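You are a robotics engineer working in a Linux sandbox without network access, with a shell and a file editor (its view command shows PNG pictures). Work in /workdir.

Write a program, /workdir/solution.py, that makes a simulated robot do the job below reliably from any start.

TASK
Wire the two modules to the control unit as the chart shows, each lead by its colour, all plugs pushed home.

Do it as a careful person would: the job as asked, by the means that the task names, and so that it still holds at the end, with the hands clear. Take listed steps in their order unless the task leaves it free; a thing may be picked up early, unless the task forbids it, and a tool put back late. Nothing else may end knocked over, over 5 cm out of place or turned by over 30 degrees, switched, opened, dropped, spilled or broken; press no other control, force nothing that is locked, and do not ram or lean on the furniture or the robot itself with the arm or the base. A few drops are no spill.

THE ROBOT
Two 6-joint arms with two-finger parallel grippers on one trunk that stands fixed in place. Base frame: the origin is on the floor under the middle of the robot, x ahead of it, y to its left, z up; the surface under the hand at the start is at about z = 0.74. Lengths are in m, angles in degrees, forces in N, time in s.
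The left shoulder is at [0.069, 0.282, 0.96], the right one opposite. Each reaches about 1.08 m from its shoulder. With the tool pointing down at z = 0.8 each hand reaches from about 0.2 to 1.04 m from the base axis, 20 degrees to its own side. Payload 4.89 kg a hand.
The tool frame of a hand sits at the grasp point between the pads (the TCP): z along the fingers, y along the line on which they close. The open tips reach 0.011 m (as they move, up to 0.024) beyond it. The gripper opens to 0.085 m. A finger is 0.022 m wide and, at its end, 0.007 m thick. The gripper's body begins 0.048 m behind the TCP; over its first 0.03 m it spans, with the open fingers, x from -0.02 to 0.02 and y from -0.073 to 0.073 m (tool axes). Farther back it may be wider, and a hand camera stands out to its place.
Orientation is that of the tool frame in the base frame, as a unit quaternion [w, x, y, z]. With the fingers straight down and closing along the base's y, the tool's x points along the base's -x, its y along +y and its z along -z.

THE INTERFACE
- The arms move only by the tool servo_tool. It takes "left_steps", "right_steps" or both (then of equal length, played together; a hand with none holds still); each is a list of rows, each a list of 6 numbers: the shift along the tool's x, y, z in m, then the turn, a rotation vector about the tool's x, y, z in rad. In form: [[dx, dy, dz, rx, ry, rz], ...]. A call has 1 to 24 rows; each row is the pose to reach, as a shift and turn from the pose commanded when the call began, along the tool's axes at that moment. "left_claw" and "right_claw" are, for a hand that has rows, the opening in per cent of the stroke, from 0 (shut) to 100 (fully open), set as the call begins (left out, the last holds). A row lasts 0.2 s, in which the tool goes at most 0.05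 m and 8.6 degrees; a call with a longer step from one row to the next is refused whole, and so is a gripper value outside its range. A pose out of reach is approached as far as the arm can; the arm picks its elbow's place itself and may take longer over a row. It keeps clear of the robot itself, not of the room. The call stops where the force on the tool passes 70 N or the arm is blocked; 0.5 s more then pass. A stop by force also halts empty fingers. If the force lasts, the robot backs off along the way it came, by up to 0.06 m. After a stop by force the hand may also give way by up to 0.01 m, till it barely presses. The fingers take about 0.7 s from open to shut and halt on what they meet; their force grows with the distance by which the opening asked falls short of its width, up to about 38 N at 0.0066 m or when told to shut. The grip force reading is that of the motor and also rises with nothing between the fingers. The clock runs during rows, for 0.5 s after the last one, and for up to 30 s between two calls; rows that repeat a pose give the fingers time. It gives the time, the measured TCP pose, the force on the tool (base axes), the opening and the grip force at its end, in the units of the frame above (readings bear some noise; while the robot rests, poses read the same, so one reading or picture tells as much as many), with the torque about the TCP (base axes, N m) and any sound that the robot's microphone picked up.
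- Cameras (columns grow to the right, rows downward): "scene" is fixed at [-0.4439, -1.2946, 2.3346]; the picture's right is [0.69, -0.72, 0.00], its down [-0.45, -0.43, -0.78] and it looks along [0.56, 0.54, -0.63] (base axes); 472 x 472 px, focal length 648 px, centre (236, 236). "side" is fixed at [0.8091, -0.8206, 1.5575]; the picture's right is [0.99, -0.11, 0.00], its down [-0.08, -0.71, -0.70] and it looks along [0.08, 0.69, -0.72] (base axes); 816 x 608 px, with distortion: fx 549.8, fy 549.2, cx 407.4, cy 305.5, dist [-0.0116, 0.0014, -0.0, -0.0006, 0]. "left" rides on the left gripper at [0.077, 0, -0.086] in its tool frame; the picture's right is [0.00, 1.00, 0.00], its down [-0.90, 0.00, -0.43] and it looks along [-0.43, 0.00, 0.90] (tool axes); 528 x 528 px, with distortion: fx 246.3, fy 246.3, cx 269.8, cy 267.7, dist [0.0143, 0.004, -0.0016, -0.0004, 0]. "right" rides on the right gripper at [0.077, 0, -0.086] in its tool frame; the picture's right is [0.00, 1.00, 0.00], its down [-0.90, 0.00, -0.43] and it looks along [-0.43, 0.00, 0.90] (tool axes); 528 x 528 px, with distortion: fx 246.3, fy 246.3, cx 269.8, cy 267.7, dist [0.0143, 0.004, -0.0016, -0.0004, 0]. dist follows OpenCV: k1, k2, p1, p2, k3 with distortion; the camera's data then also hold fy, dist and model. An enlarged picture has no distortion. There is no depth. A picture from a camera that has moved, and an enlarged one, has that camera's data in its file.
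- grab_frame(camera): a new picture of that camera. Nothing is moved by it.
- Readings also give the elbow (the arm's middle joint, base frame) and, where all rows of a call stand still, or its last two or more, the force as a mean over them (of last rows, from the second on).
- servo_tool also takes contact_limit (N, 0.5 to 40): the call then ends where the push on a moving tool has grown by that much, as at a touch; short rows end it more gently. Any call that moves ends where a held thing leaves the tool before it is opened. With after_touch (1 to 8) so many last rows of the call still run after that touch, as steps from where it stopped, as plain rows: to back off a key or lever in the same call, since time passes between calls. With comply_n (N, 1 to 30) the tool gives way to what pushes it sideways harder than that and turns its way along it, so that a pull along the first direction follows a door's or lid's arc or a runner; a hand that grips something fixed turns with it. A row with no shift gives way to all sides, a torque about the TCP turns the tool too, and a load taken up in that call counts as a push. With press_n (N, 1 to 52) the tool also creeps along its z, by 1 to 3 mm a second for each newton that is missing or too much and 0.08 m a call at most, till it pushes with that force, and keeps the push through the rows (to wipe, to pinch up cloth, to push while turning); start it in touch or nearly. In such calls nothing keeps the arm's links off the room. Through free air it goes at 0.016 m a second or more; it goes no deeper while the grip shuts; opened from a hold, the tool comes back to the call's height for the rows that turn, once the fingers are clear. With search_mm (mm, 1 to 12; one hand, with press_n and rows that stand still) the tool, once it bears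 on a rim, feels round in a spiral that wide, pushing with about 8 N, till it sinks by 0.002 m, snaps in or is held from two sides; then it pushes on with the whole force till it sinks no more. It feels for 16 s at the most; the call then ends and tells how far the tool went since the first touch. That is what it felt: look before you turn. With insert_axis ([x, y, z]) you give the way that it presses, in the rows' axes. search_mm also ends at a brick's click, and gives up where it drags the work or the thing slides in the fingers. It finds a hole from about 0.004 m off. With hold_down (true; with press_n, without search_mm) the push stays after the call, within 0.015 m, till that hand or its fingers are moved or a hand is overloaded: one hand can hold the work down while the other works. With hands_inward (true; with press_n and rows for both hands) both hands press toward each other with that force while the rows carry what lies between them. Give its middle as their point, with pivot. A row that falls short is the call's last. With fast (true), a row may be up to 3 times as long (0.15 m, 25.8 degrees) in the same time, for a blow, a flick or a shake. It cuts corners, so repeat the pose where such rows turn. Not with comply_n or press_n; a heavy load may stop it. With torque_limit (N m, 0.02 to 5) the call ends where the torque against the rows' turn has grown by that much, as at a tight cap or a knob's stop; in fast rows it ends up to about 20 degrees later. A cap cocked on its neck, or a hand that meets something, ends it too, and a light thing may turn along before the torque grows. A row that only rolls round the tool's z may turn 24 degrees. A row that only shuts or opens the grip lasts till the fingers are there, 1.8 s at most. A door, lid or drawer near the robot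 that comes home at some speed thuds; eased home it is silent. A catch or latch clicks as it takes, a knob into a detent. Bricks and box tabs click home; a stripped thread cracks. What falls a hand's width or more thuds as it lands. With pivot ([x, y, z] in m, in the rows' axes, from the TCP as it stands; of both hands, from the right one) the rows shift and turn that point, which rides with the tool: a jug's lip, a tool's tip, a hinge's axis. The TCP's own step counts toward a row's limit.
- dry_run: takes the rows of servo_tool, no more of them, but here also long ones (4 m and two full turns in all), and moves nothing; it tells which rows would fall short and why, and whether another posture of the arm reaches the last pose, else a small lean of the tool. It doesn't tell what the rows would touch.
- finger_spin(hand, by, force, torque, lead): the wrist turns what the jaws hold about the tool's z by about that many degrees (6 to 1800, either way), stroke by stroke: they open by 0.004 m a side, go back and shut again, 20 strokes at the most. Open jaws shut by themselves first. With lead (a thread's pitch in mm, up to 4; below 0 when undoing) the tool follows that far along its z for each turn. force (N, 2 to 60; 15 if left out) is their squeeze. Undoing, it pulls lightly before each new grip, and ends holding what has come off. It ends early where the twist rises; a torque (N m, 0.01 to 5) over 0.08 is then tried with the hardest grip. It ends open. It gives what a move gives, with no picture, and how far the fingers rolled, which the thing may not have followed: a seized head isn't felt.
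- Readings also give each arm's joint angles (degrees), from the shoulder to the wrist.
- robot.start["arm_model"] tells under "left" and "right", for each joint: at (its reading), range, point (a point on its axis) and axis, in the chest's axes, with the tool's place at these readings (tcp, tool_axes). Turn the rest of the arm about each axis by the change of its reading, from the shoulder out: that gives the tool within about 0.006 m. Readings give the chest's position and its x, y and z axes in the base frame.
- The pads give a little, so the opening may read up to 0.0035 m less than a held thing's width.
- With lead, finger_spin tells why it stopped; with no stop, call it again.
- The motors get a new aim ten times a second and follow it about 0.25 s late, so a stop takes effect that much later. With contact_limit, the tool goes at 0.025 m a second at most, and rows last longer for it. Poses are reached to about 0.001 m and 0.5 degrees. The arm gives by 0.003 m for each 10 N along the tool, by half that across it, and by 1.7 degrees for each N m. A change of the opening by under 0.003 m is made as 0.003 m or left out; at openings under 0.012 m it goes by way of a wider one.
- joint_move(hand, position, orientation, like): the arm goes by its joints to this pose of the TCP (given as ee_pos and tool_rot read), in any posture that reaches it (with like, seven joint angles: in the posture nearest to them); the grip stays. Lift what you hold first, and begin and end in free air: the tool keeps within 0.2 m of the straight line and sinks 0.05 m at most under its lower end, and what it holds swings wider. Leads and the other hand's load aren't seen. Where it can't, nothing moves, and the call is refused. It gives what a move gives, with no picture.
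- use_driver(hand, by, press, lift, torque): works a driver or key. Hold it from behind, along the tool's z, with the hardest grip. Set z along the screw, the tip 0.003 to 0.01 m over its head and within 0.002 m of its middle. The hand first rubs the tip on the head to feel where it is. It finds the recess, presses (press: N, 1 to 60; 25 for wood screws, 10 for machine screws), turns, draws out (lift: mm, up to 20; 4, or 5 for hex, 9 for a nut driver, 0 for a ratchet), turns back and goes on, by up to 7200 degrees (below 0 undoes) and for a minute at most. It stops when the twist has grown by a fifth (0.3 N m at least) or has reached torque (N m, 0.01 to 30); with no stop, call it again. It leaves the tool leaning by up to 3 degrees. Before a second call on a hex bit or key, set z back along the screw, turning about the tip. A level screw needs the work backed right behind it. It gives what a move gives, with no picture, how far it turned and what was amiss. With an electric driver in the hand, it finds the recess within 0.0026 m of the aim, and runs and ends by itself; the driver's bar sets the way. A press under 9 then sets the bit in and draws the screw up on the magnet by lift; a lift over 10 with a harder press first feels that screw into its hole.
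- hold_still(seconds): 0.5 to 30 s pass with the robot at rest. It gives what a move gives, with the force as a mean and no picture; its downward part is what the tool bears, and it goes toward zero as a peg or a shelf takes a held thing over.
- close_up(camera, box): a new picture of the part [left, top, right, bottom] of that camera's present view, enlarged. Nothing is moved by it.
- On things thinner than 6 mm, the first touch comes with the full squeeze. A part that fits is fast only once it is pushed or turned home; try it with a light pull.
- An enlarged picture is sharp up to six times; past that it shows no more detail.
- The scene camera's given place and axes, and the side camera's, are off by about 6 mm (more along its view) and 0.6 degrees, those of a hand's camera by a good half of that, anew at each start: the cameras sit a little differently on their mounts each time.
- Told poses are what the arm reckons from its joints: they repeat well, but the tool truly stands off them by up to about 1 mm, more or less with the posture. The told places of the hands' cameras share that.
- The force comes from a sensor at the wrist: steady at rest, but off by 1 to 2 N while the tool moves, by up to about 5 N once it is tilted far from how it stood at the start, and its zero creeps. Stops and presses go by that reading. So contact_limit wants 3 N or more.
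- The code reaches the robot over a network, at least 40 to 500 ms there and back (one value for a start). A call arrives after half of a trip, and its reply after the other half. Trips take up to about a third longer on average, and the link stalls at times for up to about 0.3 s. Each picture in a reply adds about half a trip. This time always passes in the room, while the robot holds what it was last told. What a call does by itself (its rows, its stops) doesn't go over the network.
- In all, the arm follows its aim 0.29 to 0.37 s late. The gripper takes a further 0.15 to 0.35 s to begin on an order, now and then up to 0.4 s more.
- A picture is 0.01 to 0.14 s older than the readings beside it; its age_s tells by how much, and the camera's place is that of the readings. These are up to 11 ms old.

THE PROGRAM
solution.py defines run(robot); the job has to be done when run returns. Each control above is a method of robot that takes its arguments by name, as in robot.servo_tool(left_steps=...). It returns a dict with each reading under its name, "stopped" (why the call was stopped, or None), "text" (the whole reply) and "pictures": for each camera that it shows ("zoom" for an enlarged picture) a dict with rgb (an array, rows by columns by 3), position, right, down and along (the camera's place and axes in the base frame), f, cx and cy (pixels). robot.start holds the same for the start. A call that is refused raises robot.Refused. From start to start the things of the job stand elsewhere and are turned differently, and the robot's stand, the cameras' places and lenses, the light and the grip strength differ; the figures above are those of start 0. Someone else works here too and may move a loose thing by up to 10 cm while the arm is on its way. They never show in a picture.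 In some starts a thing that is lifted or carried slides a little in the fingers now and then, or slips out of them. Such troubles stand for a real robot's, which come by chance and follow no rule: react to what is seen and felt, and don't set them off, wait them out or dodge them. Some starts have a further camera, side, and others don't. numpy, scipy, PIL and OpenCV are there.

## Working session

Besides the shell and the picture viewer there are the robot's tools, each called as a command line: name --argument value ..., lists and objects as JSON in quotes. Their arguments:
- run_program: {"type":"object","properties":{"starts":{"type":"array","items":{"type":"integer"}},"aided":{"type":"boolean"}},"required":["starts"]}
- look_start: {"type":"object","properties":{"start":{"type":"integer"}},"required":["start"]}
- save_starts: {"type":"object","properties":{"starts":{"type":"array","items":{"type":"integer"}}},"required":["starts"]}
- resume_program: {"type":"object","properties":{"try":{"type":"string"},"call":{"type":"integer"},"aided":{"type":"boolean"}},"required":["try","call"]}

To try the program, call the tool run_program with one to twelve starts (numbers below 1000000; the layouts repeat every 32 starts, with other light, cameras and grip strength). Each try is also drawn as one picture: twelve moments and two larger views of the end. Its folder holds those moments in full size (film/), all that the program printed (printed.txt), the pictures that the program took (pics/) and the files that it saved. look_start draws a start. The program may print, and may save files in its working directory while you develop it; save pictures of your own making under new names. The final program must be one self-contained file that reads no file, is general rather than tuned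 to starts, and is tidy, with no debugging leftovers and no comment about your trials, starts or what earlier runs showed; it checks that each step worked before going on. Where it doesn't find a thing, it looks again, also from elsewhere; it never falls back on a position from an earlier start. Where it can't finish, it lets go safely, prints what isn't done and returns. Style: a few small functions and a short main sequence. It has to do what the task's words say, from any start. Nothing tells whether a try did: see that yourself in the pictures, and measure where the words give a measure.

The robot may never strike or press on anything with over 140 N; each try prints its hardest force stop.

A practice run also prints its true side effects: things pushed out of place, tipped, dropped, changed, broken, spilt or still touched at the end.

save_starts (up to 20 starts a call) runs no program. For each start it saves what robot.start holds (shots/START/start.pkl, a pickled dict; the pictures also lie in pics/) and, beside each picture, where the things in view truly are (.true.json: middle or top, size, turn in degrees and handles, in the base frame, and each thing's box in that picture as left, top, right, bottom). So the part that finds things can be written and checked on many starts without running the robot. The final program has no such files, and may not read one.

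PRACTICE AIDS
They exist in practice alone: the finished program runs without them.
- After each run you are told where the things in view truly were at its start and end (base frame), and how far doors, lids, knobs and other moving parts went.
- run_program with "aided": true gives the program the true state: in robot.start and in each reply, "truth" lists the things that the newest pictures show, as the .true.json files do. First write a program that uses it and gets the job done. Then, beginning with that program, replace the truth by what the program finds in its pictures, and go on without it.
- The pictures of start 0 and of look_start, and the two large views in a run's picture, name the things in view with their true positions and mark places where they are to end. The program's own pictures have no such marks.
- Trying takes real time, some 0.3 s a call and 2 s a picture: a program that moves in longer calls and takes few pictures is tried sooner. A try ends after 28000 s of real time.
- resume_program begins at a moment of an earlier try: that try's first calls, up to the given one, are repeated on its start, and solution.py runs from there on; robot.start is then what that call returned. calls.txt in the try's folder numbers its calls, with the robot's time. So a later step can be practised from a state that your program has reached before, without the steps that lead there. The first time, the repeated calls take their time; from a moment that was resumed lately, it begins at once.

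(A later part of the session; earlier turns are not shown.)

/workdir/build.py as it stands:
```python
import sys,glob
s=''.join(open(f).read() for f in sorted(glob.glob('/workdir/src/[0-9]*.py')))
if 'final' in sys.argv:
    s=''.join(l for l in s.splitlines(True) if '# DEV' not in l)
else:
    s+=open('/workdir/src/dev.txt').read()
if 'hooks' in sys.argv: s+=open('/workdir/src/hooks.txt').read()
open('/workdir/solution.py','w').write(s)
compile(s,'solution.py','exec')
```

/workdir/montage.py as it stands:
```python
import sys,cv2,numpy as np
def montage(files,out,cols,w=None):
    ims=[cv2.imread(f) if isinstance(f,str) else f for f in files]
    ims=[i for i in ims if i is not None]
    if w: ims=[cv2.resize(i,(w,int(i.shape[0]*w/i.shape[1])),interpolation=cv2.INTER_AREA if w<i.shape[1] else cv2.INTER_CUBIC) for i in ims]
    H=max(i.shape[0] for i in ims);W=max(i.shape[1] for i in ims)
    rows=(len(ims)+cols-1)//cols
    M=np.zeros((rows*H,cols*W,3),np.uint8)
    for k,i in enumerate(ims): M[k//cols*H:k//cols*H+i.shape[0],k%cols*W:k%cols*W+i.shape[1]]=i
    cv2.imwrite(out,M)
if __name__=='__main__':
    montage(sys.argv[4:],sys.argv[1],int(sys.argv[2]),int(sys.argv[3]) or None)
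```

resume_program --try "029_start144" --call 336 --aided true

```text
start 144: the program ran to its end; ended at 931 s after 144 calls; force stops 0; side effects: none; picture: runs/031_start144/film.png
truly, at the start (base frame, m): red lead middle [1.055, 0.444, 0.744]; red plug middle [0.954, 0.436, 0.748], turned 115.0 degrees; red plug middle [0.983, 0.372, 0.748], turned 115.0 degrees; blue lead middle [0.786, 0.114, 0.743]; blue plug middle [0.744, 0.397, 0.748], turned 8.0 degrees; blue plug middle [0.826, -0.17, 0.748], turned -172.0 degrees; black lead middle [1.036, -0.379, 0.744]; black plug middle [0.934, -0.373, 0.748], turned 107.0 degrees; black plug middle [0.955, -0.44, 0.748], turned 107.0 degrees; blue lead middle [0.678, 0.055, 0.743]; blue plug middle [0.65, 0.34, 0.748], turned 6.0 degrees; blue plug middle [0.705, -0.23, 0.748], turned -174.0 degrees; orange lead middle [0.739, -0.127, 0.743]; orange plug middle [0.747, 0.157, 0.748], turned -1.0 degrees; orange plug middle [0.734, -0.412, 0.748], turned 179.0 degrees
truly, at the end (base frame, m): red lead middle [0.757, 0.104, 0.766]; red plug middle [0.855, 0.05, 0.782], turned -91.0 degrees; red plug middle [0.842, 0.174, 0.783], turned -79.0 degrees; blue lead middle [0.725, 0.029, 0.759]; blue plug middle [0.835, 0.218, 0.783], turned -78.0 degrees; blue plug middle [0.857, -0.15, 0.783], turned -90.0 degrees; black lead middle [0.782, -0.167, 0.771]; black plug middle [0.855, -0.284, 0.783], turned -92.0 degrees; black plug middle [0.855, -0.051, 0.783], turned -88.0 degrees; blue lead middle [0.704, 0.121, 0.759]; blue plug middle [0.825, 0.263, 0.783], turned -81.0 degrees; blue plug middle [0.857, 0.0, 0.783], turned -89.0 degrees; orange lead middle [0.774, -0.078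, 0.772]; orange plug middle [0.851, 0.129, 0.783], turned -77.0 degrees; orange plug middle [0.855, -0.24, 0.783], turned -64.0 degrees
the left hand was caught on its way
[True, True, True, True, True, True, True, True, True, True] #144 real time 08:16:34 606 {grab_frame: 15, servo_tool: 560, close_up: 15}
```

```bash
cd /workdir; cut -c1-200 runs/031_start144/log.txt | grep -v "push\|  box" | head -70
```

```text
#6   search_box unit [869.5 123.9 733.3|12 0 0] 0.28
#8   search_box unit [875.3 -4.1 732.6|1 0 0] 0.79
#27   search_box unit [878.0 -3.9 739.6|-0 0 0] 0.78
#27 calibrated [0.9  0.88 0.9  0.74 0.95 0.9  0.93 0.63] {unit: [870.1 0.6 740.0|-0 0 0], A: [852.5 198.9 740.0|11 0 0], B: [869.8 -216.6 740.0|-0 0 0]} [array([  4.2,   2.8, -11. ,  -2.4,  -5.5,   8.
#27 == connect orange plug for B + 0
#48 survey 10 [orange plug for B +] {}
#57   pull_in orange plug for B + [622.0 113.1 743.0|-178 0 0] 0.14 0.0039 [571.1 112.6 600.5|180 45 180]
#62 survey 1 [] {orange: [([698.4 232.9 747.9|6 -1 -1], 0.71)]}
#65   examine orange plug for B + [696.8 230.8 749.0|6 0 0] [0.82]
#65   cables {blue: 167, red: 0, orange: 0, black: 0}
#70    STOP left stopped in row 6 (left hand): the force on the tool changed  [ 0.2 -0.2  2.9]
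#72   pinched 0.0039 [-0.4 0.1 -7.8|0 -0 0]
#73    STOP left stopped in row 2 (left hand): the force on the tool changed  [6.  0.9 1.7]
#73    CAUGHT left [6.  0.9 1.7] 1 3
the left hand was caught on its way
#76   draw_out orange plug for B + [666.9 227.8 740.0|8 0 0] [-0.028  0.036] [0.668 0.262]
#79 survey 1 [] {orange: [([708.4 244.2 747.9|-8 -0 0], 0.64)]}
#82   examine orange plug for B + [711.5 244.2 748.8|-4 0 2] [0.27] [707.4 243.2 753.9|-7 -9 35] 0.7 <0.7 -0.9 0.7 tilt 99>
#82   cables {blue: 170, red: 0, orange: 0, black: 0}
#88   pinched 0.0039 [0.0 0.2 -0.2|0 -0 0]
#91   draw_out orange plug for B + [628.7 252.7 740.0|-19 0 0] [-0.009  0.044] [0.686 0.27 ]
#94 survey 1 [] {orange: [([700.0 269.7 747.6|-12 2 -0], 0.97)]}
#97   examine orange plug for B + [699.0 270.3 750.6|-13 -3 0] [0.97]
#100   examine orange plug for B + [699.2 270.5 751.2|-13 -4 0] [0.92]
#102   gripped right 0.016 off [0.3 0.3 0.4|-0 0 0] [-0.2  1.2  0.2] yaw 0 tilt 15 tips 3.3
#108   hold [-0.6 1.0 0.9|-1 -0 -0] 0.67 [1.9 0.8 -1.1|-0 -4 -0] 0.67 true <0.4 -0.2 -1.5 tilt 92> width 0.016
#110   hold [-0.0 0.2 0.1|-0 0 -0] 0.67 [-1.5 0.4 1.5|0 2 0] 0.73 true <-1.4 -1.0 -0.3 tilt 88> width 0.016
#121   is_home orange plug for B + [-0.4 0.1 0.5|-0 -0 0] 0.95 true <0.3 -1.4 -0.1 tilt 90>
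#121 == connect blue plug for A IN 0
#123   is_home blue plug for A IN [-1.1 0.9 0.2|-3 0 -0] 0.97 true <-0.8 0.2 -0.4 tilt 91>
#123 == connect blue plug for A OUT 0
#125   is_home blue plug for A OUT [-0.5 -0.1 0.2|0 0 0] 0.93 true <0.3 -1.0 0.5 tilt 91>
#125 == connect red plug for A + 0
#128   is_home red plug for A + [-0.8 0.1 0.4|-0 1 -0] 0.97 true <-0.2 -0.4 -0.1 tilt 91>
#128 == connect orange plug for A - 0
#130   is_home orange plug for A - [-1.5 -0.6 0.9|2 -1 0] 0.97 true <-0.4 -1.2 0.5 tilt 91>
#130 == connect red plug for unit + 0
#132   is_home red plug for unit + [-0.4 0.3 -0.5|-1 -0 -0] 0.92 true <-0.4 -0.6 -0.7 tilt 92>
#132 == connect blue plug for unit LINK 0
#134   is_home blue plug for unit LINK [-0.4 -0.1 0.1|1 -0 -1] 0.95 true <0.0 -0.6 0.7 tilt 90>
#134 == connect black plug for unit - 0
#137   is_home black plug for unit - [0.2 -0.6 -0.6|2 -0 -1] 0.45 true <-0.8 -2.0 0.2 tilt 90>
#137 == connect blue plug for B IN 0
#139   is_home blue plug for B IN [-0.4 0.2 0.1|-0 0 0] 0.98 true <0.9 -1.2 -0.1 tilt 91>
#139 == connect orange plug for B + 0
#141   is_home orange plug for B + [-0.4 0.1 0.5|-0 0 0] 0.95 true <0.0 -0.7 0.3 tilt 90>
#141 == connect black plug for B - 0
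#143   is_home black plug for B - [0.5 0.7 -1.0|-1 -0 1] 0.52 true <-0.0 -0.1 0.6 tilt 90>
#143 == park 0
[True, True, True, True, True, True, True, True, True, True]
#144 real time 08:16:34 606 {grab_frame: 15, servo_tool: 560, close_up: 15}
```

View /workdir/runs/031_start144/film.png

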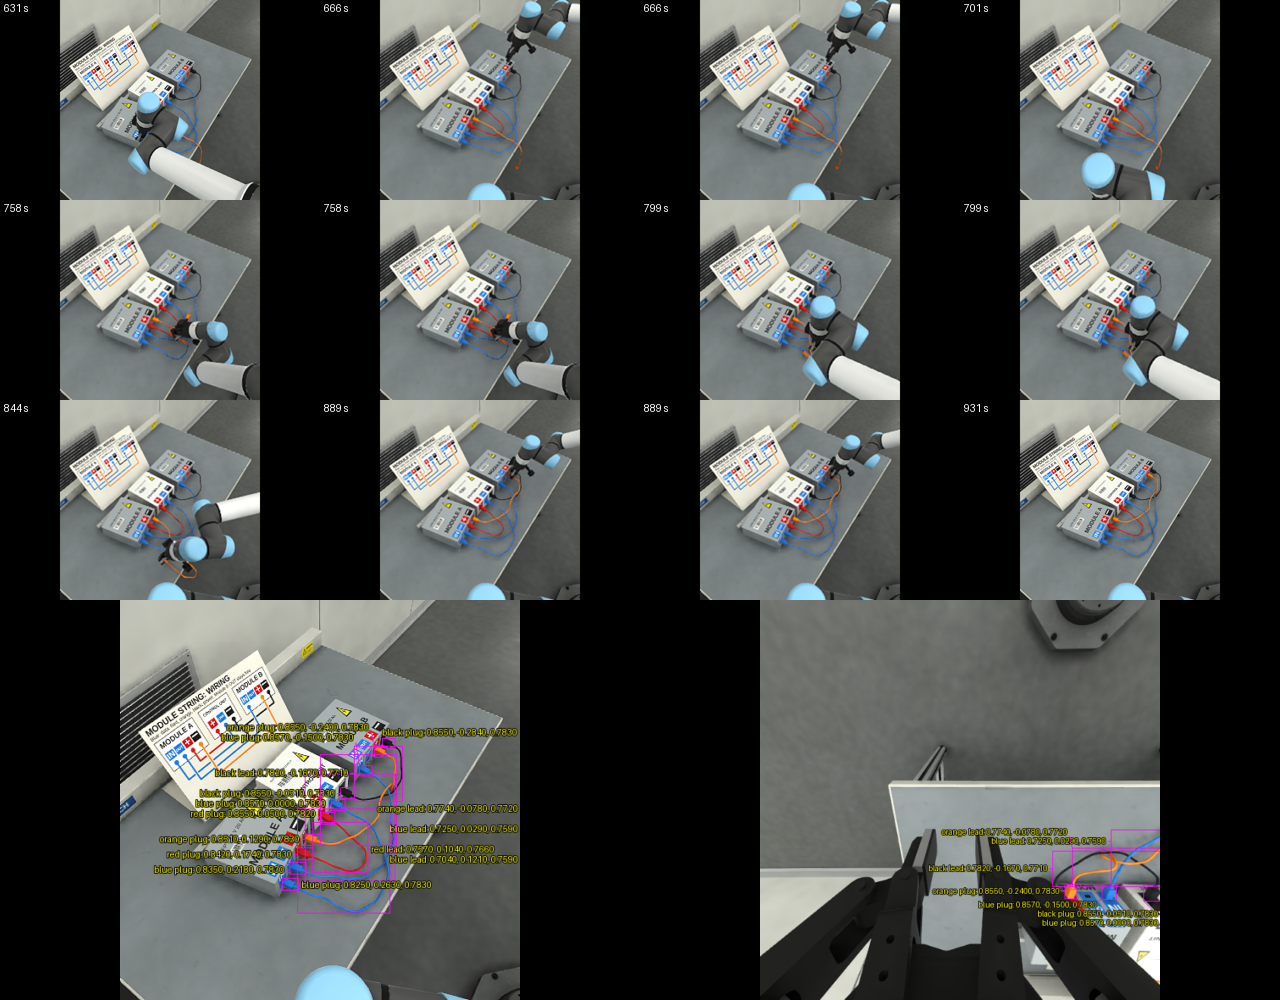

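resume_program --try "029_start144" --call 281 --aided true

```text
start 144: the program ran to its end; ended at 797 s after 158 calls; force stops 0; side effects: none; picture: runs/032_start144/film.png
truly, at the start (base frame, m): red lead middle [1.055, 0.444, 0.744]; red plug middle [0.954, 0.436, 0.748], turned 115.0 degrees; red plug middle [0.983, 0.372, 0.748], turned 115.0 degrees; blue lead middle [0.786, 0.114, 0.743]; blue plug middle [0.744, 0.397, 0.748], turned 8.0 degrees; blue plug middle [0.826, -0.17, 0.748], turned -172.0 degrees; black lead middle [1.036, -0.379, 0.744]; black plug middle [0.934, -0.373, 0.748], turned 107.0 degrees; black plug middle [0.955, -0.44, 0.748], turned 107.0 degrees; blue lead middle [0.678, 0.055, 0.743]; blue plug middle [0.65, 0.34, 0.748], turned 6.0 degrees; blue plug middle [0.705, -0.23, 0.748], turned -174.0 degrees; orange lead middle [0.739, -0.127, 0.743]; orange plug middle [0.747, 0.157, 0.748], turned -1.0 degrees; orange plug middle [0.734, -0.412, 0.748], turned 179.0 degrees
truly, at the end (base frame, m): red lead middle [0.758, 0.104, 0.764]; red plug middle [0.855, 0.05, 0.782], turned -91.0 degrees; red plug middle [0.842, 0.174, 0.783], turned -79.0 degrees; blue lead middle [0.726, 0.025, 0.758]; blue plug middle [0.835, 0.218, 0.783], turned -79.0 degrees; blue plug middle [0.857, -0.15, 0.783], turned -90.0 degrees; black lead middle [0.782, -0.167, 0.771]; black plug middle [0.855, -0.285, 0.783], turned -91.0 degrees; black plug middle [0.855, -0.051, 0.783], turned -89.0 degrees; blue lead middle [0.703, 0.116, 0.76]; blue plug middle [0.826, 0.262, 0.783], turned -78.0 degrees; blue plug middle [0.856, 0.0, 0.783], turned -90.0 degrees; orange lead middle [0.735, -0.061, 0.76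]; orange plug middle [0.851, 0.13, 0.783], turned -79.0 degrees; orange plug middle [0.855, -0.24, 0.783], turned -90.0 degrees
[True, True, True, True, True, True, True, True, True, True] #158 real time 08:43:36 451 {grab_frame: 12, servo_tool: 401, close_up: 22}
```

```bash
cd /workdir; cut -c1-200 runs/032_start144/log.txt | grep -v "push\|  box\|is_home" | head -50; diff -r src tmp/src_v8 | grep -v "^[<>] *$" | head -70
```

```text
#6   search_box unit [872.4 124.8 730.5|11 0 0] 0.3
#8   search_box unit [870.1 124.3 733.9|12 0 0] 0.27
#10   search_box unit [873.0 -291.0 736.0|2 0 0] 0.27
#12   search_box unit [840.8 7.9 739.7|11 0 0] 0.21
#14   search_box unit [838.7 17.0 739.8|27 0 0] 0.13
#16   search_box unit [872.4 -291.0 736.1|2 0 0] 0.25
#37 calibrated [0.91 0.86 0.92 0.77 0.93 0.72 0.95 0.71] {unit: [869.3 0.3 740.0|-0 0 0], A: [852.7 199.0 740.0|11 0 0], B: [869.8 -216.8 740.0|-0 0 0]} [array([  3.5,   2.9, -11.1,  -2.5,  -2.2,   5.
#37 == take_both_ends blue plug for A IN 0
#42 survey 2 [] {orange: [([736.4 -339.7 747.0|-84 3 0], 0.95)], blue: [([649.7 338.2 746.0|90 -1 -1], 0.98), ([703.1 -224.6 747.3|-74 -2 7], 0.86)]}
#44 survey 1 [] {blue: [([649.5 337.9 746.4|90 -3 -1], 0.97)]}
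#46   examine blue plug for A IN [650.3 335.1 748.9|90 -1 -0] [0.97]
#48   examine blue plug for A IN [650.1 335.4 749.5|90 0 -0] [0.95]
#50   gripped left 0.0171 off [-0.7 0.7 0.0|-0 -0 -0] [0.  0.3 1.2] yaw 0 tilt 15 tips 1.6
#52 survey 1 [] {orange: [([736.2 -339.6 747.1|-84 2 0], 0.95)], blue: [([702.9 -224.7 747.2|-74 -3 7], 0.86)]}
#54   examine blue plug for unit LINK [703.7 -223.8 749.2|-73 0 1] [0.92]
#54   cables {blue: 0, red: 0, orange: 134, black: 0}
#60   pinched 0.0039 [0.4 -1.1 0.4|-0 -0 -0]
#63   draw_out blue plug for unit LINK [674.5 -149.8 740.0|-61 0 0] [-0.03   0.001] [ 0.682 -0.212]
#66 survey 1 [] {orange: [([737.4 -340.8 747.6|-81 4 2], 0.95)], blue: [([678.0 -225.7 746.9|-67 2 5], 0.95)]}
#68   examine blue plug for unit LINK [677.3 -224.1 748.2|-69 -1 0] [0.97]
#70   examine blue plug for unit LINK [677.1 -224.1 749.2|-69 -0 1] [0.97]
#72   gripped right 0.0168 off [0.3 0.4 -0.1|0 -0 -0] [-0.2  0.9  0. ] yaw 0 tilt 15 tips 1.5
#72 == give_slack blue plug for A IN 0
#74 == connect blue plug for unit LINK 0
#79   hold [0.6 0.8 1.5|-0 -0 -0] 0.67 true <1.1 0.4 -0.3 tilt 90> width 0.0168
#91 == connect blue plug for A IN 0
#97   hold [0.2 1.3 2.0|-0 -0 0] 0.56 [1.6 1.1 0.1|-0 -7 0] 0.71 true <0.7 0.8 -0.6 tilt 95> width 0.0168
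#99   hold [-0.3 -0.3 -0.2|-0 0 0] 0.75 true <-1.0 -0.3 -0.7 tilt 88> width 0.0168
#111 == connect orange plug for B + 0
#113 survey 1 [] {orange: [([736.3 -339.7 747.1|-82 1 -0], 0.97)]}
#115   examine orange plug for B + [736.8 -337.7 748.5|-83 -1 0] [0.97]
#117   examine orange plug for B + [736.6 -337.9 749.1|-83 0 1] [0.97]
#119   gripped right 0.0168 off [0.4 -0.3 -1.3|0 -0 -0] [-0.1  1.1 -0.4] yaw 0 tilt 15 tips 2.6
#124   hold [0.2 -0.0 1.6|-0 0 0] 0.72 true <0.4 -0.6 0.0 tilt 90> width 0.0168
#134 == connect blue plug for A IN 0
#136 == connect blue plug for A OUT 0
#138 == connect red plug for A + 0
#141 == connect orange plug for A - 0
#143 == connect red plug for unit + 0
#145 == connect blue plug for unit LINK 0
#147 == connect black plug for unit - 0
#150 == connect blue plug for B IN 0
#152 == connect orange plug for B + 0
#154 == connect black plug for B - 0
#156 == park 0
[True, True, True, True, True, True, True, True, True, True]
#158 real time 08:43:36 451 {grab_frame: 12, servo_tool: 401, close_up: 22}
diff -r src/2_vision.py tmp/src_v8/2_vision.py
327,329c327,328
<     shown = view.shows_lead(plane, [colour])
<     bridged = cv2.dilate(shown.astype(np.uint8), np.ones((25, 25)))  # over other leads that cross it
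<     count, parts = cv2.connectedComponents(bridged[:175])
---
>     mask = cv2.morphologyEx(view.shows_lead(plane, [colour]).astype(np.uint8), cv2.MORPH_CLOSE, np.ones((5, 5)))
>     count, parts = cv2.connectedComponents(mask[:175])
333c332
<         if crossings == 1 and (own[:145] & shown[:145]).any() and not own[:, [0, -1]].any():
---
>         if crossings == 1 and own[:145].any() and not own[:, [0, -1]].any():
335c334
<             near = plane[shown & (np.linalg.norm(plane - point, axis=-1) < 0.025)] - point
---
>             near = plane[(mask > 0) & (np.linalg.norm(plane - point, axis=-1) < 0.02)] - point
diff -r src/4_job.py tmp/src_v8/4_job.py
194c194
<     """Whether another lead lies over a plug, or a plugged one so close that the fingers would take it too."""
---
>     """Whether another lead lies over a plug, or a fixed one so close that the fingers would take it too."""
202c202
<     fixed = {other.colour for other in bench.ends if other.home and other is not end.other}
---
>     fixed = {left.colour for left, _ in bench.wired}
diff -r src/hooks.txt tmp/src_v8/hooks.txt
3c3,6
< # ---- resumed late in the job (development only)
---
> # ---- short leads only (development only)
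> VARIANT = "outer"
5d7
<     robot.start = dict(robot.start, pictures={n: robot.grab_frame(camera=n)['pictures'][n] for n in ('left', 'right')})
7,9d8
<     for hand in bench.hands.values():
<         hand.move(raised(hand.pose, 0.08))
<     late = robot.start["time_s"] > 600
11,19c10,19
<     for end in bench.ends[:5] + bench.ends[6:10 if late else 8]:
<         end.home = True
<     if not late:
<         persist(take_both_ends, bench, *bench.leads[4], tries=2)
<         wire_held_lead(bench, *bench.leads[4])
<     persist(connect, bench, bench.leads[2][1])
<     check_all(bench)
<     persist(park, bench)
<     print([e.home for e in bench.ends])
---
>     persist(clear_front, bench)
>     for lead in bench.leads[:2]:
>         persist(choose_outer_plug, bench, *lead, tries=1)
>         if min(bench.gap(apply(e.pose, [(-0.13, 0, 0)])) for e in lead) < 0.012:
>             wire_short_lead(bench, lead)
>             hand = bench.hands[SHORT_LEADS[lead[0].colour]]
>             hand.go(hand.aimed_at(bench.seat(lead[0])[:3, 3] + [-0.08, -0.08, 0], 0.32, 0, 0), STROKE)
>             hand.look()
>             note("survey end")
>     print([e.home for e in bench.ends[:4]])
```

```bash
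cd /workdir; python3 build.py final; cp solution.py tmp/final_v9.py; rm -rf tmp/src_v9; cp -r src tmp/src_v9; grep -c DEV solution.py; diff solution.py tmp/final_v8.py; awk 'length>120' solution.py | wc -l; python3 -m pyflakes solution.py 2>&1 | head; ls runs | sed 's/.*start//' | sort -n | uniq | tr '\n' ' '
```

```text
0
455,457c455,456
<     shown = view.shows_lead(plane, [colour])
<     bridged = cv2.dilate(shown.astype(np.uint8), np.ones((25, 25)))  # over other leads that cross it
<     count, parts = cv2.connectedComponents(bridged[:175])
---
>     mask = cv2.morphologyEx(view.shows_lead(plane, [colour]).astype(np.uint8), cv2.MORPH_CLOSE, np.ones((5, 5)))
>     count, parts = cv2.connectedComponents(mask[:175])
461c460
<         if crossings == 1 and (own[:145] & shown[:145]).any() and not own[:, [0, -1]].any():
---
>         if crossings == 1 and own[:145].any() and not own[:, [0, -1]].any():
463c462
<             near = plane[shown & (np.linalg.norm(plane - point, axis=-1) < 0.025)] - point
---
>             near = plane[(mask > 0) & (np.linalg.norm(plane - point, axis=-1) < 0.02)] - point
1026c1025
<     """Whether another lead lies over a plug, or a plugged one so close that the fingers would take it too."""
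---
>     """Whether another lead lies over a plug, or a fixed one so close that the fingers would take it too."""
1034c1033
<     fixed = {other.colour for other in bench.ends if other.home and other is not end.other}
---
>     fixed = {left.colour for left, _ in bench.wired}
0
python3.13: No module named pyflakes
0 1 2 3 4 5 6 7 8 9 10 11 12 13 14 15 16 17 18 19 20 21 22 23 24 25 26 27 28 29 30 31 32 33 34 35 37 38 39 40 41 43 44 45 46 50 51 52 60 61 62 63 64 65 66 67 68 69 70 71 72 73 74 75 76 77 78 79 95 96 97 98 99 100 101 102 103 104 105 106 107 108 109 110 111 112 113 114 115 116 117 118 119 120 121 122 123 127 128 129 130 131 132 133 134 135 136 137 138 139 140 141 142 143 144 145 146 147 148 149 150 151 152 153 159 191 223 
```

run_program --starts '[154,155,156,157,158,160,161,162,167,176,180,255]'

```text
start 154: the program ran to its end; ended at 806 s after 406 calls; force stops 0; side effects: none; picture: runs/033_start154/film.png
truly, at the start (base frame, m): red lead middle [0.917, 0.374, 0.744]; red plug middle [0.823, 0.413, 0.748], turned 87.0 degrees; red plug middle [0.82, 0.343, 0.748], turned 87.0 degrees; blue lead middle [0.78, -0.011, 0.743]; blue plug middle [0.759, 0.274, 0.748], turned 4.0 degrees; blue plug middle [0.799, -0.297, 0.748], turned -176.0 degrees; black lead middle [1.006, -0.424, 0.744]; black plug middle [0.905, -0.407, 0.748], turned 100.0 degrees; black plug middle [0.918, -0.476, 0.748], turned 100.0 degrees; blue lead middle [0.688, -0.063, 0.743]; blue plug middle [0.682, 0.223, 0.748], turned 1.0 degrees; blue plug middle [0.694, -0.35, 0.748], turned -179.0 degrees; orange lead middle [0.727, -0.013, 0.743]; orange plug middle [0.72, 0.272, 0.748], turned 2.0 degrees; orange plug middle [0.737, -0.297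, 0.748], turned -178.0 degrees; first string module middle [0.936, 0.174, 0.786], turned -84.0 degrees
truly, at the end (base frame, m): red lead middle [0.751, 0.058, 0.764]; red plug middle [0.856, 0.0, 0.783], turned -90.0 degrees; red plug middle [0.823, 0.138, 0.782], turned -83.0 degrees; blue lead middle [0.726, -0.017, 0.761]; blue plug middle [0.82, 0.183, 0.783], turned -84.0 degrees; blue plug middle [0.84, -0.188, 0.783], turned -91.0 degrees; black lead middle [0.77, -0.209, 0.771]; black plug middle [0.837, -0.323, 0.783], turned -91.0 degrees; black plug middle [0.855, -0.101, 0.783], turned -89.0 degrees; blue lead middle [0.701, 0.077, 0.758]; blue plug middle [0.815, 0.228, 0.783], turned -84.0 degrees; blue plug middle [0.857, -0.05, 0.783], turned -90.0 degrees; orange lead middle [0.717, -0.095, 0.762]; orange plug middle [0.828, 0.094, 0.783], turned -84.0 degrees; orange plug middle [0.838, -0.278, 0.783], turned -91.0 degrees

start 155: the program ran to its end; ended at 663 s after 355 calls; force stops 0; side effects: none; picture: runs/033_start155/film.png
truly, at the start (base frame, m): red lead middle [0.923, 0.437, 0.744]; red plug middle [0.822, 0.425, 0.748], turned 116.0 degrees; red plug middle [0.853, 0.363, 0.748], turned 116.0 degrees; blue lead middle [0.784, 0.053, 0.743]; blue plug middle [0.773, 0.339, 0.748], turned 2.0 degrees; blue plug middle [0.793, -0.234, 0.748], turned -178.0 degrees; black lead middle [0.923, -0.467, 0.744]; black plug middle [0.848, -0.398, 0.748], turned 67.0 degrees; black plug middle [0.821, -0.462, 0.748], turned 67.0 degrees; blue lead middle [0.71, 0.137, 0.743]; blue plug middle [0.758, 0.419, 0.748], turned -10.0 degrees; blue plug middle [0.664, -0.146, 0.748], turned 171.0 degrees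; orange lead middle [0.724, -0.029, 0.743]; orange plug middle [0.739, 0.255, 0.748], turned -3.0 degrees; orange plug middle [0.712, -0.313, 0.748], turned 177.0 degrees; first string module middle [0.955, 0.223, 0.786], turned -92.0 degrees
truly, at the end (base frame, m): red lead middle [0.759, 0.125, 0.767]; red plug middle [0.855, 0.05, 0.783], turned -91.0 degrees; red plug middle [0.839, 0.204, 0.783], turned -91.0 degrees; blue lead middle [0.72, 0.051, 0.758]; blue plug middle [0.843, 0.249, 0.783], turned -91.0 degrees; blue plug middle [0.805, -0.142, 0.783], turned -90.0 degrees; black lead middle [0.757, -0.156, 0.772]; black plug middle [0.805, -0.276, 0.783], turned -92.0 degrees; black plug middle [0.855, -0.051, 0.783], turned -89.0 degrees; blue lead middle [0.717, 0.146, 0.759]; blue plug middle [0.844, 0.294, 0.783], turned -92.0 degrees; blue plug middle [0.857, 0.0, 0.783], turned -90.0 degrees; orange lead middle [0.715, -0.034, 0.759]; orange plug middle [0.838, 0.159, 0.783], turned -91.0 degrees; orange plug middle [0.805, -0.232, 0.783], turned -89.0 degrees

start 156: the program ran to its end; ended at 1096 s after 566 calls; force stops 0; side effects: none; picture: runs/033_start156/film.png
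truly, at the start (base frame, m): red lead middle [0.948, 0.469, 0.744]; red plug middle [0.85, 0.441, 0.748], turned 126.0 degrees; red plug middle [0.891, 0.385, 0.748], turned 126.0 degrees; blue lead middle [0.81, 0.155, 0.743]; blue plug middle [0.796, 0.441, 0.748], turned 3.0 degrees; blue plug middle [0.822, -0.131, 0.748], turned -177.0 degrees; black lead middle [1.038, -0.412, 0.744]; black plug middle [0.943, -0.374, 0.748], turned 88.0 degrees; black plug middle [0.941, -0.444, 0.748], turned 88.0 degrees; blue lead middle [0.688, 0.091, 0.743]; blue plug middle [0.696, 0.378, 0.748], turned -1.0 degrees; blue plug middle [0.681, -0.195, 0.748], turned 179.0 degrees; orange lead middle [0.766, 0.077, 0.743]; orange plug middle [0.732, 0.36, 0.748], turned 7.0 degrees; orange plug middle [0.801, -0.205, 0.748], turned -173.0 degrees; first string module middle [0.949, 0.218, 0.786], turned -92.0 degrees
truly, at the end (base frame, m): red lead middle [0.756, 0.122, 0.766]; red plug middle [0.855, 0.05, 0.783], turned -91.0 degrees; red plug middle [0.833, 0.2, 0.783], turned -90.0 degrees; blue lead middle [0.739, 0.045, 0.758]; blue plug middle [0.836, 0.245, 0.783], turned -91.0 degrees; blue plug middle [0.856, -0.15, 0.783], turned -90.0 degrees; black lead middle [0.782, -0.163, 0.768]; black plug middle [0.854, -0.284, 0.783], turned -93.0 degrees; black plug middle [0.855, -0.051, 0.783], turned -89.0 degrees; blue lead middle [0.714, 0.143, 0.759]; blue plug middle [0.838, 0.29, 0.783], turned -92.0 degrees; blue plug middle [0.857, 0.0, 0.783], turned -90.0 degrees; orange lead middle [0.737, -0.043, 0.757]; orange plug middle [0.832, 0.155, 0.783], turned -91.0 degrees; orange plug middle [0.854, -0.24, 0.782], turned -90.0 degrees
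the fingers didn't close squarely on the red plug for A +
the blue plug for B IN can't be taken the right way
the right hand was caught on its way
the right hand was caught on its way

start 157: the program ran to its end; ended at 855 s after 414 calls; force stops 0; side effects: none; picture: runs/033_start157/film.png
truly, at the start (base frame, m): red lead middle [0.968, 0.462, 0.744]; red plug middle [0.87, 0.488, 0.748], turned 95.0 degrees; red plug middle [0.876, 0.419, 0.748], turned 95.0 degrees; blue lead middle [0.765, 0.083, 0.744]; blue plug middle [0.745, 0.364, 0.748], turned -2.0 degrees; blue plug middle [0.786, -0.198, 0.748], turned 173.0 degrees; black lead middle [0.896, -0.363, 0.744]; black plug middle [0.798, -0.391, 0.748], turned 126.0 degrees; black plug middle [0.839, -0.447, 0.748], turned 126.0 degrees; blue lead middle [0.691, 0.122, 0.743]; blue plug middle [0.675, 0.408, 0.748], turned 3.0 degrees; blue plug middle [0.708, -0.164, 0.748], turned -177.0 degrees; orange lead middle [0.747, -0.04, 0.743]; orange plug middle [0.729, 0.243, 0.748], turned 12.0 degrees; orange plug middle [0.785, -0.32, 0.748], turned -164.0 degrees
truly, at the end (base frame, m): red lead middle [0.749, 0.105, 0.765]; red plug middle [0.848, 0.043, 0.783], turned -88.0 degrees; red plug middle [0.828, 0.181, 0.783], turned -86.0 degrees; blue lead middle [0.703, 0.119, 0.758]; blue plug middle [0.825, 0.271, 0.783], turned -87.0 degrees; blue plug middle [0.852, -0.007, 0.783], turned -88.0 degrees; black lead middle [0.768, -0.176, 0.772]; black plug middle [0.828, -0.291, 0.783], turned -88.0 degrees; black plug middle [0.852, -0.058, 0.783], turned -86.0 degrees; blue lead middle [0.71, 0.03, 0.761]; blue plug middle [0.827, 0.226, 0.783], turned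 -86.0 degrees; blue plug middle [0.821, -0.156, 0.783], turned -87.0 degrees; orange lead middle [0.718, -0.059, 0.757]; orange plug middle [0.831, 0.136, 0.783], turned -86.0 degrees; orange plug middle [0.825, -0.247, 0.783], turned -86.0 degrees

start 158: the program ran to its end; ended at 939 s after 453 calls; force stops 0; side effects: none; picture: runs/033_start158/film.png
truly, at the start (base frame, m): red lead middle [0.983, 0.462, 0.744]; red plug middle [0.883, 0.445, 0.748], turned 119.0 degrees; red plug middle [0.918, 0.384, 0.748], turned 119.0 degrees; blue lead middle [0.799, 0.116, 0.743]; blue plug middle [0.777, 0.402, 0.748], turned 4.0 degrees; blue plug middle [0.82, -0.17, 0.748], turned -176.0 degrees; black lead middle [0.901, -0.352, 0.744]; black plug middle [0.799, -0.357, 0.748], turned 113.0 degrees; black plug middle [0.826, -0.421, 0.748], turned 113.0 degrees; blue lead middle [0.661, -0.018, 0.743]; blue plug middle [0.678, 0.268, 0.748], turned -3.0 degrees; blue plug middle [0.644, -0.304, 0.748], turned 177.0 degrees; orange lead middle [0.733, -0.121, 0.743]; orange plug middle [0.73, 0.164, 0.748], turned 1.0 degrees; orange plug middle [0.737, -0.406, 0.748], turned -179.0 degrees
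truly, at the end (base frame, m): red lead middle [0.741, 0.111, 0.765]; red plug middle [0.856, 0.05, 0.783], turned -90.0 degrees; red plug middle [0.798, 0.189, 0.783], turned -91.0 degrees; blue lead middle [0.708, 0.039, 0.758]; blue plug middle [0.802, 0.234, 0.783], turned -92.0 degrees; blue plug middle [0.836, -0.143, 0.783], turned -89.0 degrees; black lead middle [0.773, -0.165, 0.772]; black plug middle [0.838, -0.278, 0.783], turned -90.0 degrees; black plug middle [0.855, -0.051, 0.783], turned -88.0 degrees; blue lead middle [0.696, 0.132, 0.76]; blue plug middle [0.803, 0.279, 0.783], turned -92.0 degrees; blue plug middle [0.857, 0.0, 0.783], turned -90.0 degrees; orange lead middle [0.708, -0.052, 0.758]; orange plug middle [0.797, 0.144, 0.783], turned -91.0 degrees; orange plug middle [0.837, -0.233, 0.783], turned -89.0 degrees

start 160: the program ran to its end; ended at 902 s after 436 calls; force stops 0; side effects: none; picture: runs/033_start160/film.png
truly, at the start (base frame, m): red lead middle [0.912, 0.479, 0.744]; red plug middle [0.811, 0.463, 0.748], turned 119.0 degrees; red plug middle [0.846, 0.402, 0.748], turned 119.0 degrees; blue lead middle [0.81, 0.064, 0.743]; blue plug middle [0.79, 0.349, 0.748], turned 2.0 degrees; blue plug middle [0.847, -0.22, 0.748], turned -170.0 degrees; black lead middle [0.97, -0.521, 0.744]; black plug middle [0.917, -0.434, 0.748], turned 52.0 degrees; black plug middle [0.873, -0.489, 0.748], turned 52.0 degrees; blue lead middle [0.71, 0.032, 0.743]; blue plug middle [0.751, 0.316, 0.748], turned -10.0 degrees; blue plug middle [0.671, -0.252, 0.748], turned 172.0 degrees; orange lead middle [0.794, -0.091, 0.743]; orange plug middle [0.761, 0.191, 0.748], turned 3.0 degrees; orange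 plug middle [0.84, -0.372, 0.748], turned -170.0 degrees
truly, at the end (base frame, m): red lead middle [0.745, 0.112, 0.767]; red plug middle [0.855, 0.05, 0.783], turned -90.0 degrees; red plug middle [0.811, 0.195, 0.783], turned -87.0 degrees; blue lead middle [0.723, 0.038, 0.758]; blue plug middle [0.811, 0.24, 0.783], turned -87.0 degrees; blue plug middle [0.856, -0.15, 0.783], turned -91.0 degrees; black lead middle [0.782, -0.167, 0.77]; black plug middle [0.854, -0.285, 0.783], turned -92.0 degrees; black plug middle [0.855, -0.051, 0.783], turned -88.0 degrees; blue lead middle [0.698, 0.132, 0.759]; blue plug middle [0.809, 0.285, 0.783], turned -87.0 degrees; blue plug middle [0.856, 0.0, 0.783], turned -90.0 degrees; orange lead middle [0.726, -0.052, 0.759]; orange plug middle [0.812, 0.15, 0.783], turned -88.0 degrees; orange plug middle [0.855, -0.24, 0.783], turned -90.0 degrees

start 161: the program ran to its end; ended at 711 s after 368 calls; force stops 0; side effects: none; picture: runs/033_start161/film.png
truly, at the start (base frame, m): red lead middle [0.925, 0.476, 0.744]; red plug middle [0.826, 0.5, 0.748], turned 97.0 degrees; red plug middle [0.834, 0.43, 0.748], turned 97.0 degrees; blue lead middle [0.784, 0.145, 0.743]; blue plug middle [0.77, 0.431, 0.748], turned 3.0 degrees; blue plug middle [0.795, -0.142, 0.748], turned -177.0 degrees; black lead middle [0.948, -0.358, 0.744]; black plug middle [0.846, -0.368, 0.748], turned 116.0 degrees; black plug middle [0.877, -0.431, 0.748], turned 116.0 degrees; blue lead middle [0.698, 0.163, 0.744]; blue plug middle [0.712, 0.449, 0.748], turned -3.0 degrees; blue plug middle [0.697, -0.123, 0.748], turned -177.0 degrees; orange lead middle [0.697, -0.003, 0.743]; orange plug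 middle [0.744, 0.278, 0.748], turned -9.0 degrees; orange plug middle [0.653, -0.284, 0.748], turned 171.0 degrees; first string module middle [0.95, 0.255, 0.786], turned -92.0 degrees
truly, at the end (base frame, m): red lead middle [0.755, 0.164, 0.767]; red plug middle [0.856, 0.1, 0.783], turned -91.0 degrees; red plug middle [0.834, 0.236, 0.783], turned -91.0 degrees; blue lead middle [0.723, 0.091, 0.757]; blue plug middle [0.837, 0.281, 0.783], turned -91.0 degrees; blue plug middle [0.839, -0.094, 0.783], turned -90.0 degrees; black lead middle [0.772, -0.112, 0.771]; black plug middle [0.837, -0.229, 0.783], turned -92.0 degrees; black plug middle [0.855, -0.001, 0.783], turned -89.0 degrees; blue lead middle [0.712, 0.187, 0.759]; blue plug middle [0.838, 0.326, 0.783], turned -92.0 degrees; blue plug middle [0.857, 0.05, 0.783], turned -90.0 degrees; orange lead middle [0.722, 0.003, 0.759]; orange plug middle [0.832, 0.191, 0.783], turned -91.0 degrees; orange plug middle [0.837, -0.184, 0.783], turned -90.0 degrees

start 162: the program ran to its end; ended at 824 s after 408 calls; force stops 0; side effects: none; picture: runs/033_start162/film.png
truly, at the start (base frame, m): red lead middle [0.989, 0.462, 0.744]; red plug middle [0.919, 0.535, 0.748], turned 63.0 degrees; red plug middle [0.888, 0.472, 0.748], turned 63.0 degrees; blue lead middle [0.764, 0.189, 0.744]; blue plug middle [0.76, 0.475, 0.748], turned 2.0 degrees; blue plug middle [0.779, -0.097, 0.748], turned -171.0 degrees; black lead middle [1.034, -0.4, 0.744]; black plug middle [0.97, -0.32, 0.748], turned 59.0 degrees; black plug middle [0.934, -0.38, 0.748], turned 59.0 degrees; blue lead middle [0.664, 0.102, 0.743]; blue plug middle [0.68, 0.388, 0.748], turned -3.0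 degrees; blue plug middle [0.649, -0.184, 0.748], turned 177.0 degrees; orange lead middle [0.772, 0.012, 0.743]; orange plug middle [0.816, 0.294, 0.748], turned -8.0 degrees; orange plug middle [0.729, -0.27, 0.748], turned 171.0 degrees
truly, at the end (base frame, m): red lead middle [0.761, 0.229, 0.767]; red plug middle [0.855, 0.15, 0.783], turned -91.0 degrees; red plug middle [0.844, 0.29, 0.783], turned -85.0 degrees; blue lead middle [0.722, 0.131, 0.757]; blue plug middle [0.842, 0.335, 0.783], turned -86.0 degrees; blue plug middle [0.807, -0.052, 0.783], turned -85.0 degrees; black lead middle [0.765, -0.065, 0.772]; black plug middle [0.817, -0.186, 0.783], turned -88.0 degrees; black plug middle [0.855, 0.049, 0.783], turned -88.0 degrees; blue lead middle [0.712, 0.233, 0.758]; blue plug middle [0.839, 0.38, 0.783], turned -86.0 degrees; blue plug middle [0.856, 0.1, 0.783], turned -90.0 degrees; orange lead middle [0.723, 0.049, 0.758]; orange plug middle [0.847, 0.245, 0.783], turned -85.0 degrees; orange plug middle [0.813, -0.142, 0.783], turned -85.0 degrees

start 167: the program ran to its end; ended at 946 s after 429 calls; force stops 0; side effects: none; picture: runs/033_start167/film.png
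truly, at the start (base frame, m): red lead middle [0.887, 0.407, 0.744]; red plug middle [0.802, 0.462, 0.748], turned 77.0 degrees; red plug middle [0.786, 0.394, 0.748], turned 77.0 degrees; blue lead middle [0.747, -0.075, 0.743]; blue plug middle [0.796, 0.207, 0.748], turned -10.0 degrees; blue plug middle [0.696, -0.357, 0.748], turned 170.0 degrees; black lead middle [0.963, -0.356, 0.744]; black plug middle [0.861, -0.36, 0.748], turned 113.0 degrees; black plug middle [0.888, -0.425, 0.748], turned 113.0 degrees; blue lead middle [0.679, 0.122, 0.744]; blue plug middle [0.657, 0.408, 0.748], turned 4.0 degrees; blue plug middle [0.72, -0.16, 0.748], turned -166.0 degrees; orange lead middle [0.699, 0.039, 0.743]; orange plug middle [0.734, 0.32, 0.748], turned -7.0 degrees; orange plug middle [0.665, -0.242, 0.748], turned 177.0 degrees
truly, at the end (base frame, m): red lead middle [0.766, 0.123, 0.764]; red plug middle [0.853, 0.046, 0.783], turned -94.0 degrees; red plug middle [0.855, 0.194, 0.783], turned -89.0 degrees; blue lead middle [0.749, 0.043, 0.76]; blue plug middle [0.857, 0.239, 0.783], turned -90.0 degrees; blue plug middle [0.856, -0.15, 0.783], turned -90.0 degrees; black lead middle [0.778, -0.172, 0.769]; black plug middle [0.854, -0.284, 0.783], turned -93.0 degrees; black plug middle [0.847, -0.055, 0.783], turned -91.0 degrees; blue lead middle [0.719, 0.142, 0.759]; blue plug middle [0.857, 0.284, 0.783], turned -89.0 degrees; blue plug middle [0.852, -0.004, 0.783], turned -93.0 degrees; orange lead middle [0.746, -0.039, 0.758]; orange plug middle [0.855, 0.15, 0.783], turned -90.0 degrees; orange plug middle [0.855, -0.24, 0.783], turned -90.0 degrees

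start 176: the program ran to its end; ended at 858 s after 409 calls; force stops 0; side effects: none; picture: runs/033_start176/film.png
truly, at the start (base frame, m): red lead middle [1.055, 0.444, 0.744]; red plug middle [0.954, 0.436, 0.748], turned 115.0 degrees; red plug middle [0.983, 0.372, 0.748], turned 115.0 degrees; blue lead middle [0.786, 0.114, 0.743]; blue plug middle [0.744, 0.397, 0.748], turned 8.0 degrees; blue plug middle [0.826, -0.17, 0.748], turned -172.0 degrees; black lead middle [1.036, -0.379, 0.744]; black plug middle [0.934, -0.373, 0.748], turned 107.0 degrees; black plug middle [0.955, -0.44, 0.748], turned 107.0 degrees; blue lead middle [0.678, 0.055, 0.743]; blue plug middle [0.65, 0.34, 0.748], turned 6.0 degrees; blue plug middle [0.705, -0.23, 0.748], turned -174.0 degrees; orange lead middle [0.739, -0.127, 0.743]; orange plug middle [0.747, 0.157, 0.748], turned -1.0 degrees; orange plug middle [0.734, -0.412, 0.748], turned 179.0 degrees
truly, at the end (base frame, m): red lead middle [0.758, 0.102, 0.765]; red plug middle [0.855, 0.05, 0.783], turned -90.0 degrees; red plug middle [0.842, 0.174, 0.783], turned -79.0 degrees; blue lead middle [0.728, 0.027, 0.758]; blue plug middle [0.835, 0.218, 0.783], turned -79.0 degrees; blue plug middle [0.856, -0.15, 0.783], turned -90.0 degrees; black lead middle [0.782, -0.168, 0.77]; black plug middle [0.854, -0.285, 0.783], turned -92.0 degrees; black plug middle [0.855, -0.051, 0.783], turned -89.0 degrees; blue lead middle [0.703, 0.116, 0.759]; blue plug middle [0.826, 0.262, 0.783], turned -79.0 degrees; blue plug middle [0.856, 0.0, 0.783], turned -90.0 degrees; orange lead middle [0.736, -0.062, 0.759]; orange plug middle [0.851, 0.13, 0.783], turned -79.0 degrees; orange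 plug middle [0.855, -0.24, 0.783], turned -90.0 degrees

start 180: the program ran to its end; ended at 804 s after 439 calls; force stops 0; side effects: none; picture: runs/033_start180/film.png
truly, at the start (base frame, m): red lead middle [0.944, 0.48, 0.744]; red plug middle [0.847, 0.451, 0.748], turned 127.0 degrees; red plug middle [0.888, 0.395, 0.748], turned 127.0 degrees; blue lead middle [0.759, 0.095, 0.743]; blue plug middle [0.739, 0.381, 0.748], turned 4.0 degrees; blue plug middle [0.778, -0.191, 0.748], turned -176.0 degrees; black lead middle [0.963, -0.368, 0.744]; black plug middle [0.861, -0.374, 0.748], turned 114.0 degrees; black plug middle [0.889, -0.438, 0.748], turned 114.0 degrees; blue lead middle [0.817, 0.007, 0.743]; blue plug middle [0.817, 0.293, 0.748], turned 0.0 degrees; blue plug middle [0.818, -0.28, 0.748], turned -180.0 degrees; orange lead middle [0.704, 0.051, 0.743]; orange plug middle [0.689, 0.335, 0.748], turned 3.0 degrees; orange plug middle [0.721, -0.234, 0.748], turned -177.0 degrees
truly, at the end (base frame, m): red lead middle [0.757, 0.124, 0.767]; red plug middle [0.855, 0.058, 0.783], turned -92.0 degrees; red plug middle [0.839, 0.197, 0.783], turned -88.0 degrees; blue lead middle [0.711, 0.143, 0.757]; blue plug middle [0.839, 0.288, 0.783], turned -89.0 degrees; blue plug middle [0.856, 0.007, 0.783], turned -91.0 degrees; black lead middle [0.775, -0.159, 0.77]; black plug middle [0.84, -0.279, 0.783], turned -97.0 degrees; black plug middle [0.854, -0.043, 0.783], turned -89.0 degrees; blue lead middle [0.735, 0.045, 0.758]; blue plug middle [0.84, 0.242, 0.783], turned -88.0 degrees; blue plug middle [0.855, -0.145, 0.783], turned -96.0 degrees; orange lead middle [0.731, -0.037, 0.76]; orange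 plug middle [0.839, 0.153, 0.783], turned -89.0 degrees; orange plug middle [0.845, -0.234, 0.783], turned -96.0 degrees

start 255: the program ran to its end; ended at 1039 s after 548 calls; force stops 0; side effects: none; picture: runs/033_start255/film.png
truly, at the start (base frame, m): red lead middle [1.004, 0.441, 0.744]; red plug middle [0.903, 0.441, 0.748], turned 110.0 degrees; red plug middle [0.926, 0.375, 0.748], turned 110.0 degrees; blue lead middle [0.82, 0.124, 0.743]; blue plug middle [0.824, 0.41, 0.748], turned -1.0 degrees; blue plug middle [0.814, -0.163, 0.748], turned 179.0 degrees; black lead middle [0.907, -0.361, 0.744]; black plug middle [0.806, -0.374, 0.748], turned 117.0 degrees; black plug middle [0.838, -0.436, 0.748], turned 118.0 degrees; blue lead middle [0.706, 0.065, 0.743]; blue plug middle [0.744, 0.349, 0.748], turned -7.0 degrees; blue plug middle [0.65, -0.216, 0.748], turned 165.0 degrees; orange lead middle [0.706, -0.059, 0.743]; orange plug middle [0.756, 0.222, 0.748], turned -10.0 degrees; orange plug middle [0.659, -0.339, 0.748], turned 170.0 degrees; second string module middle [0.955, -0.228, 0.787], turned -93.0 degrees
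truly, at the end (base frame, m): red lead middle [0.754, 0.113, 0.764]; red plug middle [0.848, 0.042, 0.782], turned -88.0 degrees; red plug middle [0.835, 0.195, 0.783], turned -88.0 degrees; blue lead middle [0.732, 0.042, 0.757]; blue plug middle [0.835, 0.24, 0.783], turned -88.0 degrees; blue plug middle [0.845, -0.155, 0.783], turned -93.0 degrees; black lead middle [0.771, -0.178, 0.77]; black plug middle [0.837, -0.29, 0.783], turned -95.0 degrees; black plug middle [0.853, -0.059, 0.783], turned -83.0 degrees; blue lead middle [0.71, 0.13, 0.759]; blue plug middle [0.834, 0.285, 0.783], turned -88.0 degrees; blue plug middle [0.853, -0.008, 0.783], turned -87.0 degrees; orange lead middle [0.729, -0.047, 0.76]; orange plug middle [0.836, 0.15, 0.783], turned -88.0 degrees; orange plug middle [0.839, -0.245, 0.783], turned -93.0 degrees
the left hand was caught on its way
the left hand was caught on its way
```

```bash
cd /workdir; cmp solution.py tmp/final_v9.py && echo same; cat tmp/ends.py; python3 tmp/ends.py runs/033_*; cat runs/033_*/printed.txt | sort | uniq -c
```

```text
same
# the last hand pictures (final check of each socket) of runs, one row a run
import sys,glob,cv2;sys.path.insert(0,'/workdir')
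from montage import montage
ims=[]
for run in sys.argv[1:]:
    fs=sorted(glob.glob(run+'/pics/*.png'),key=lambda p:int(p.split('/')[-1].split('_')[0]))[-10:]
    for k,f in enumerate(fs):
        im=cv2.imread(f); h=im.shape[0]; im=cv2.resize(im[int(.1*h):int(.8*h),int(.15*h):int(.85*h)],(150,150),interpolation=cv2.INTER_AREA)
        if k==0: cv2.putText(im,run.split('start')[1],(3,16),0,0.6,(0,255,255),2)
        ims.append(im)
montage(ims,'/workdir/tmp/m.png',10,150)
      1 the blue plug for B IN can't be taken the right way
      1 the fingers didn't close squarely on the red plug for A +
      2 the left hand was caught on its way
      2 the right hand was caught on its way
```

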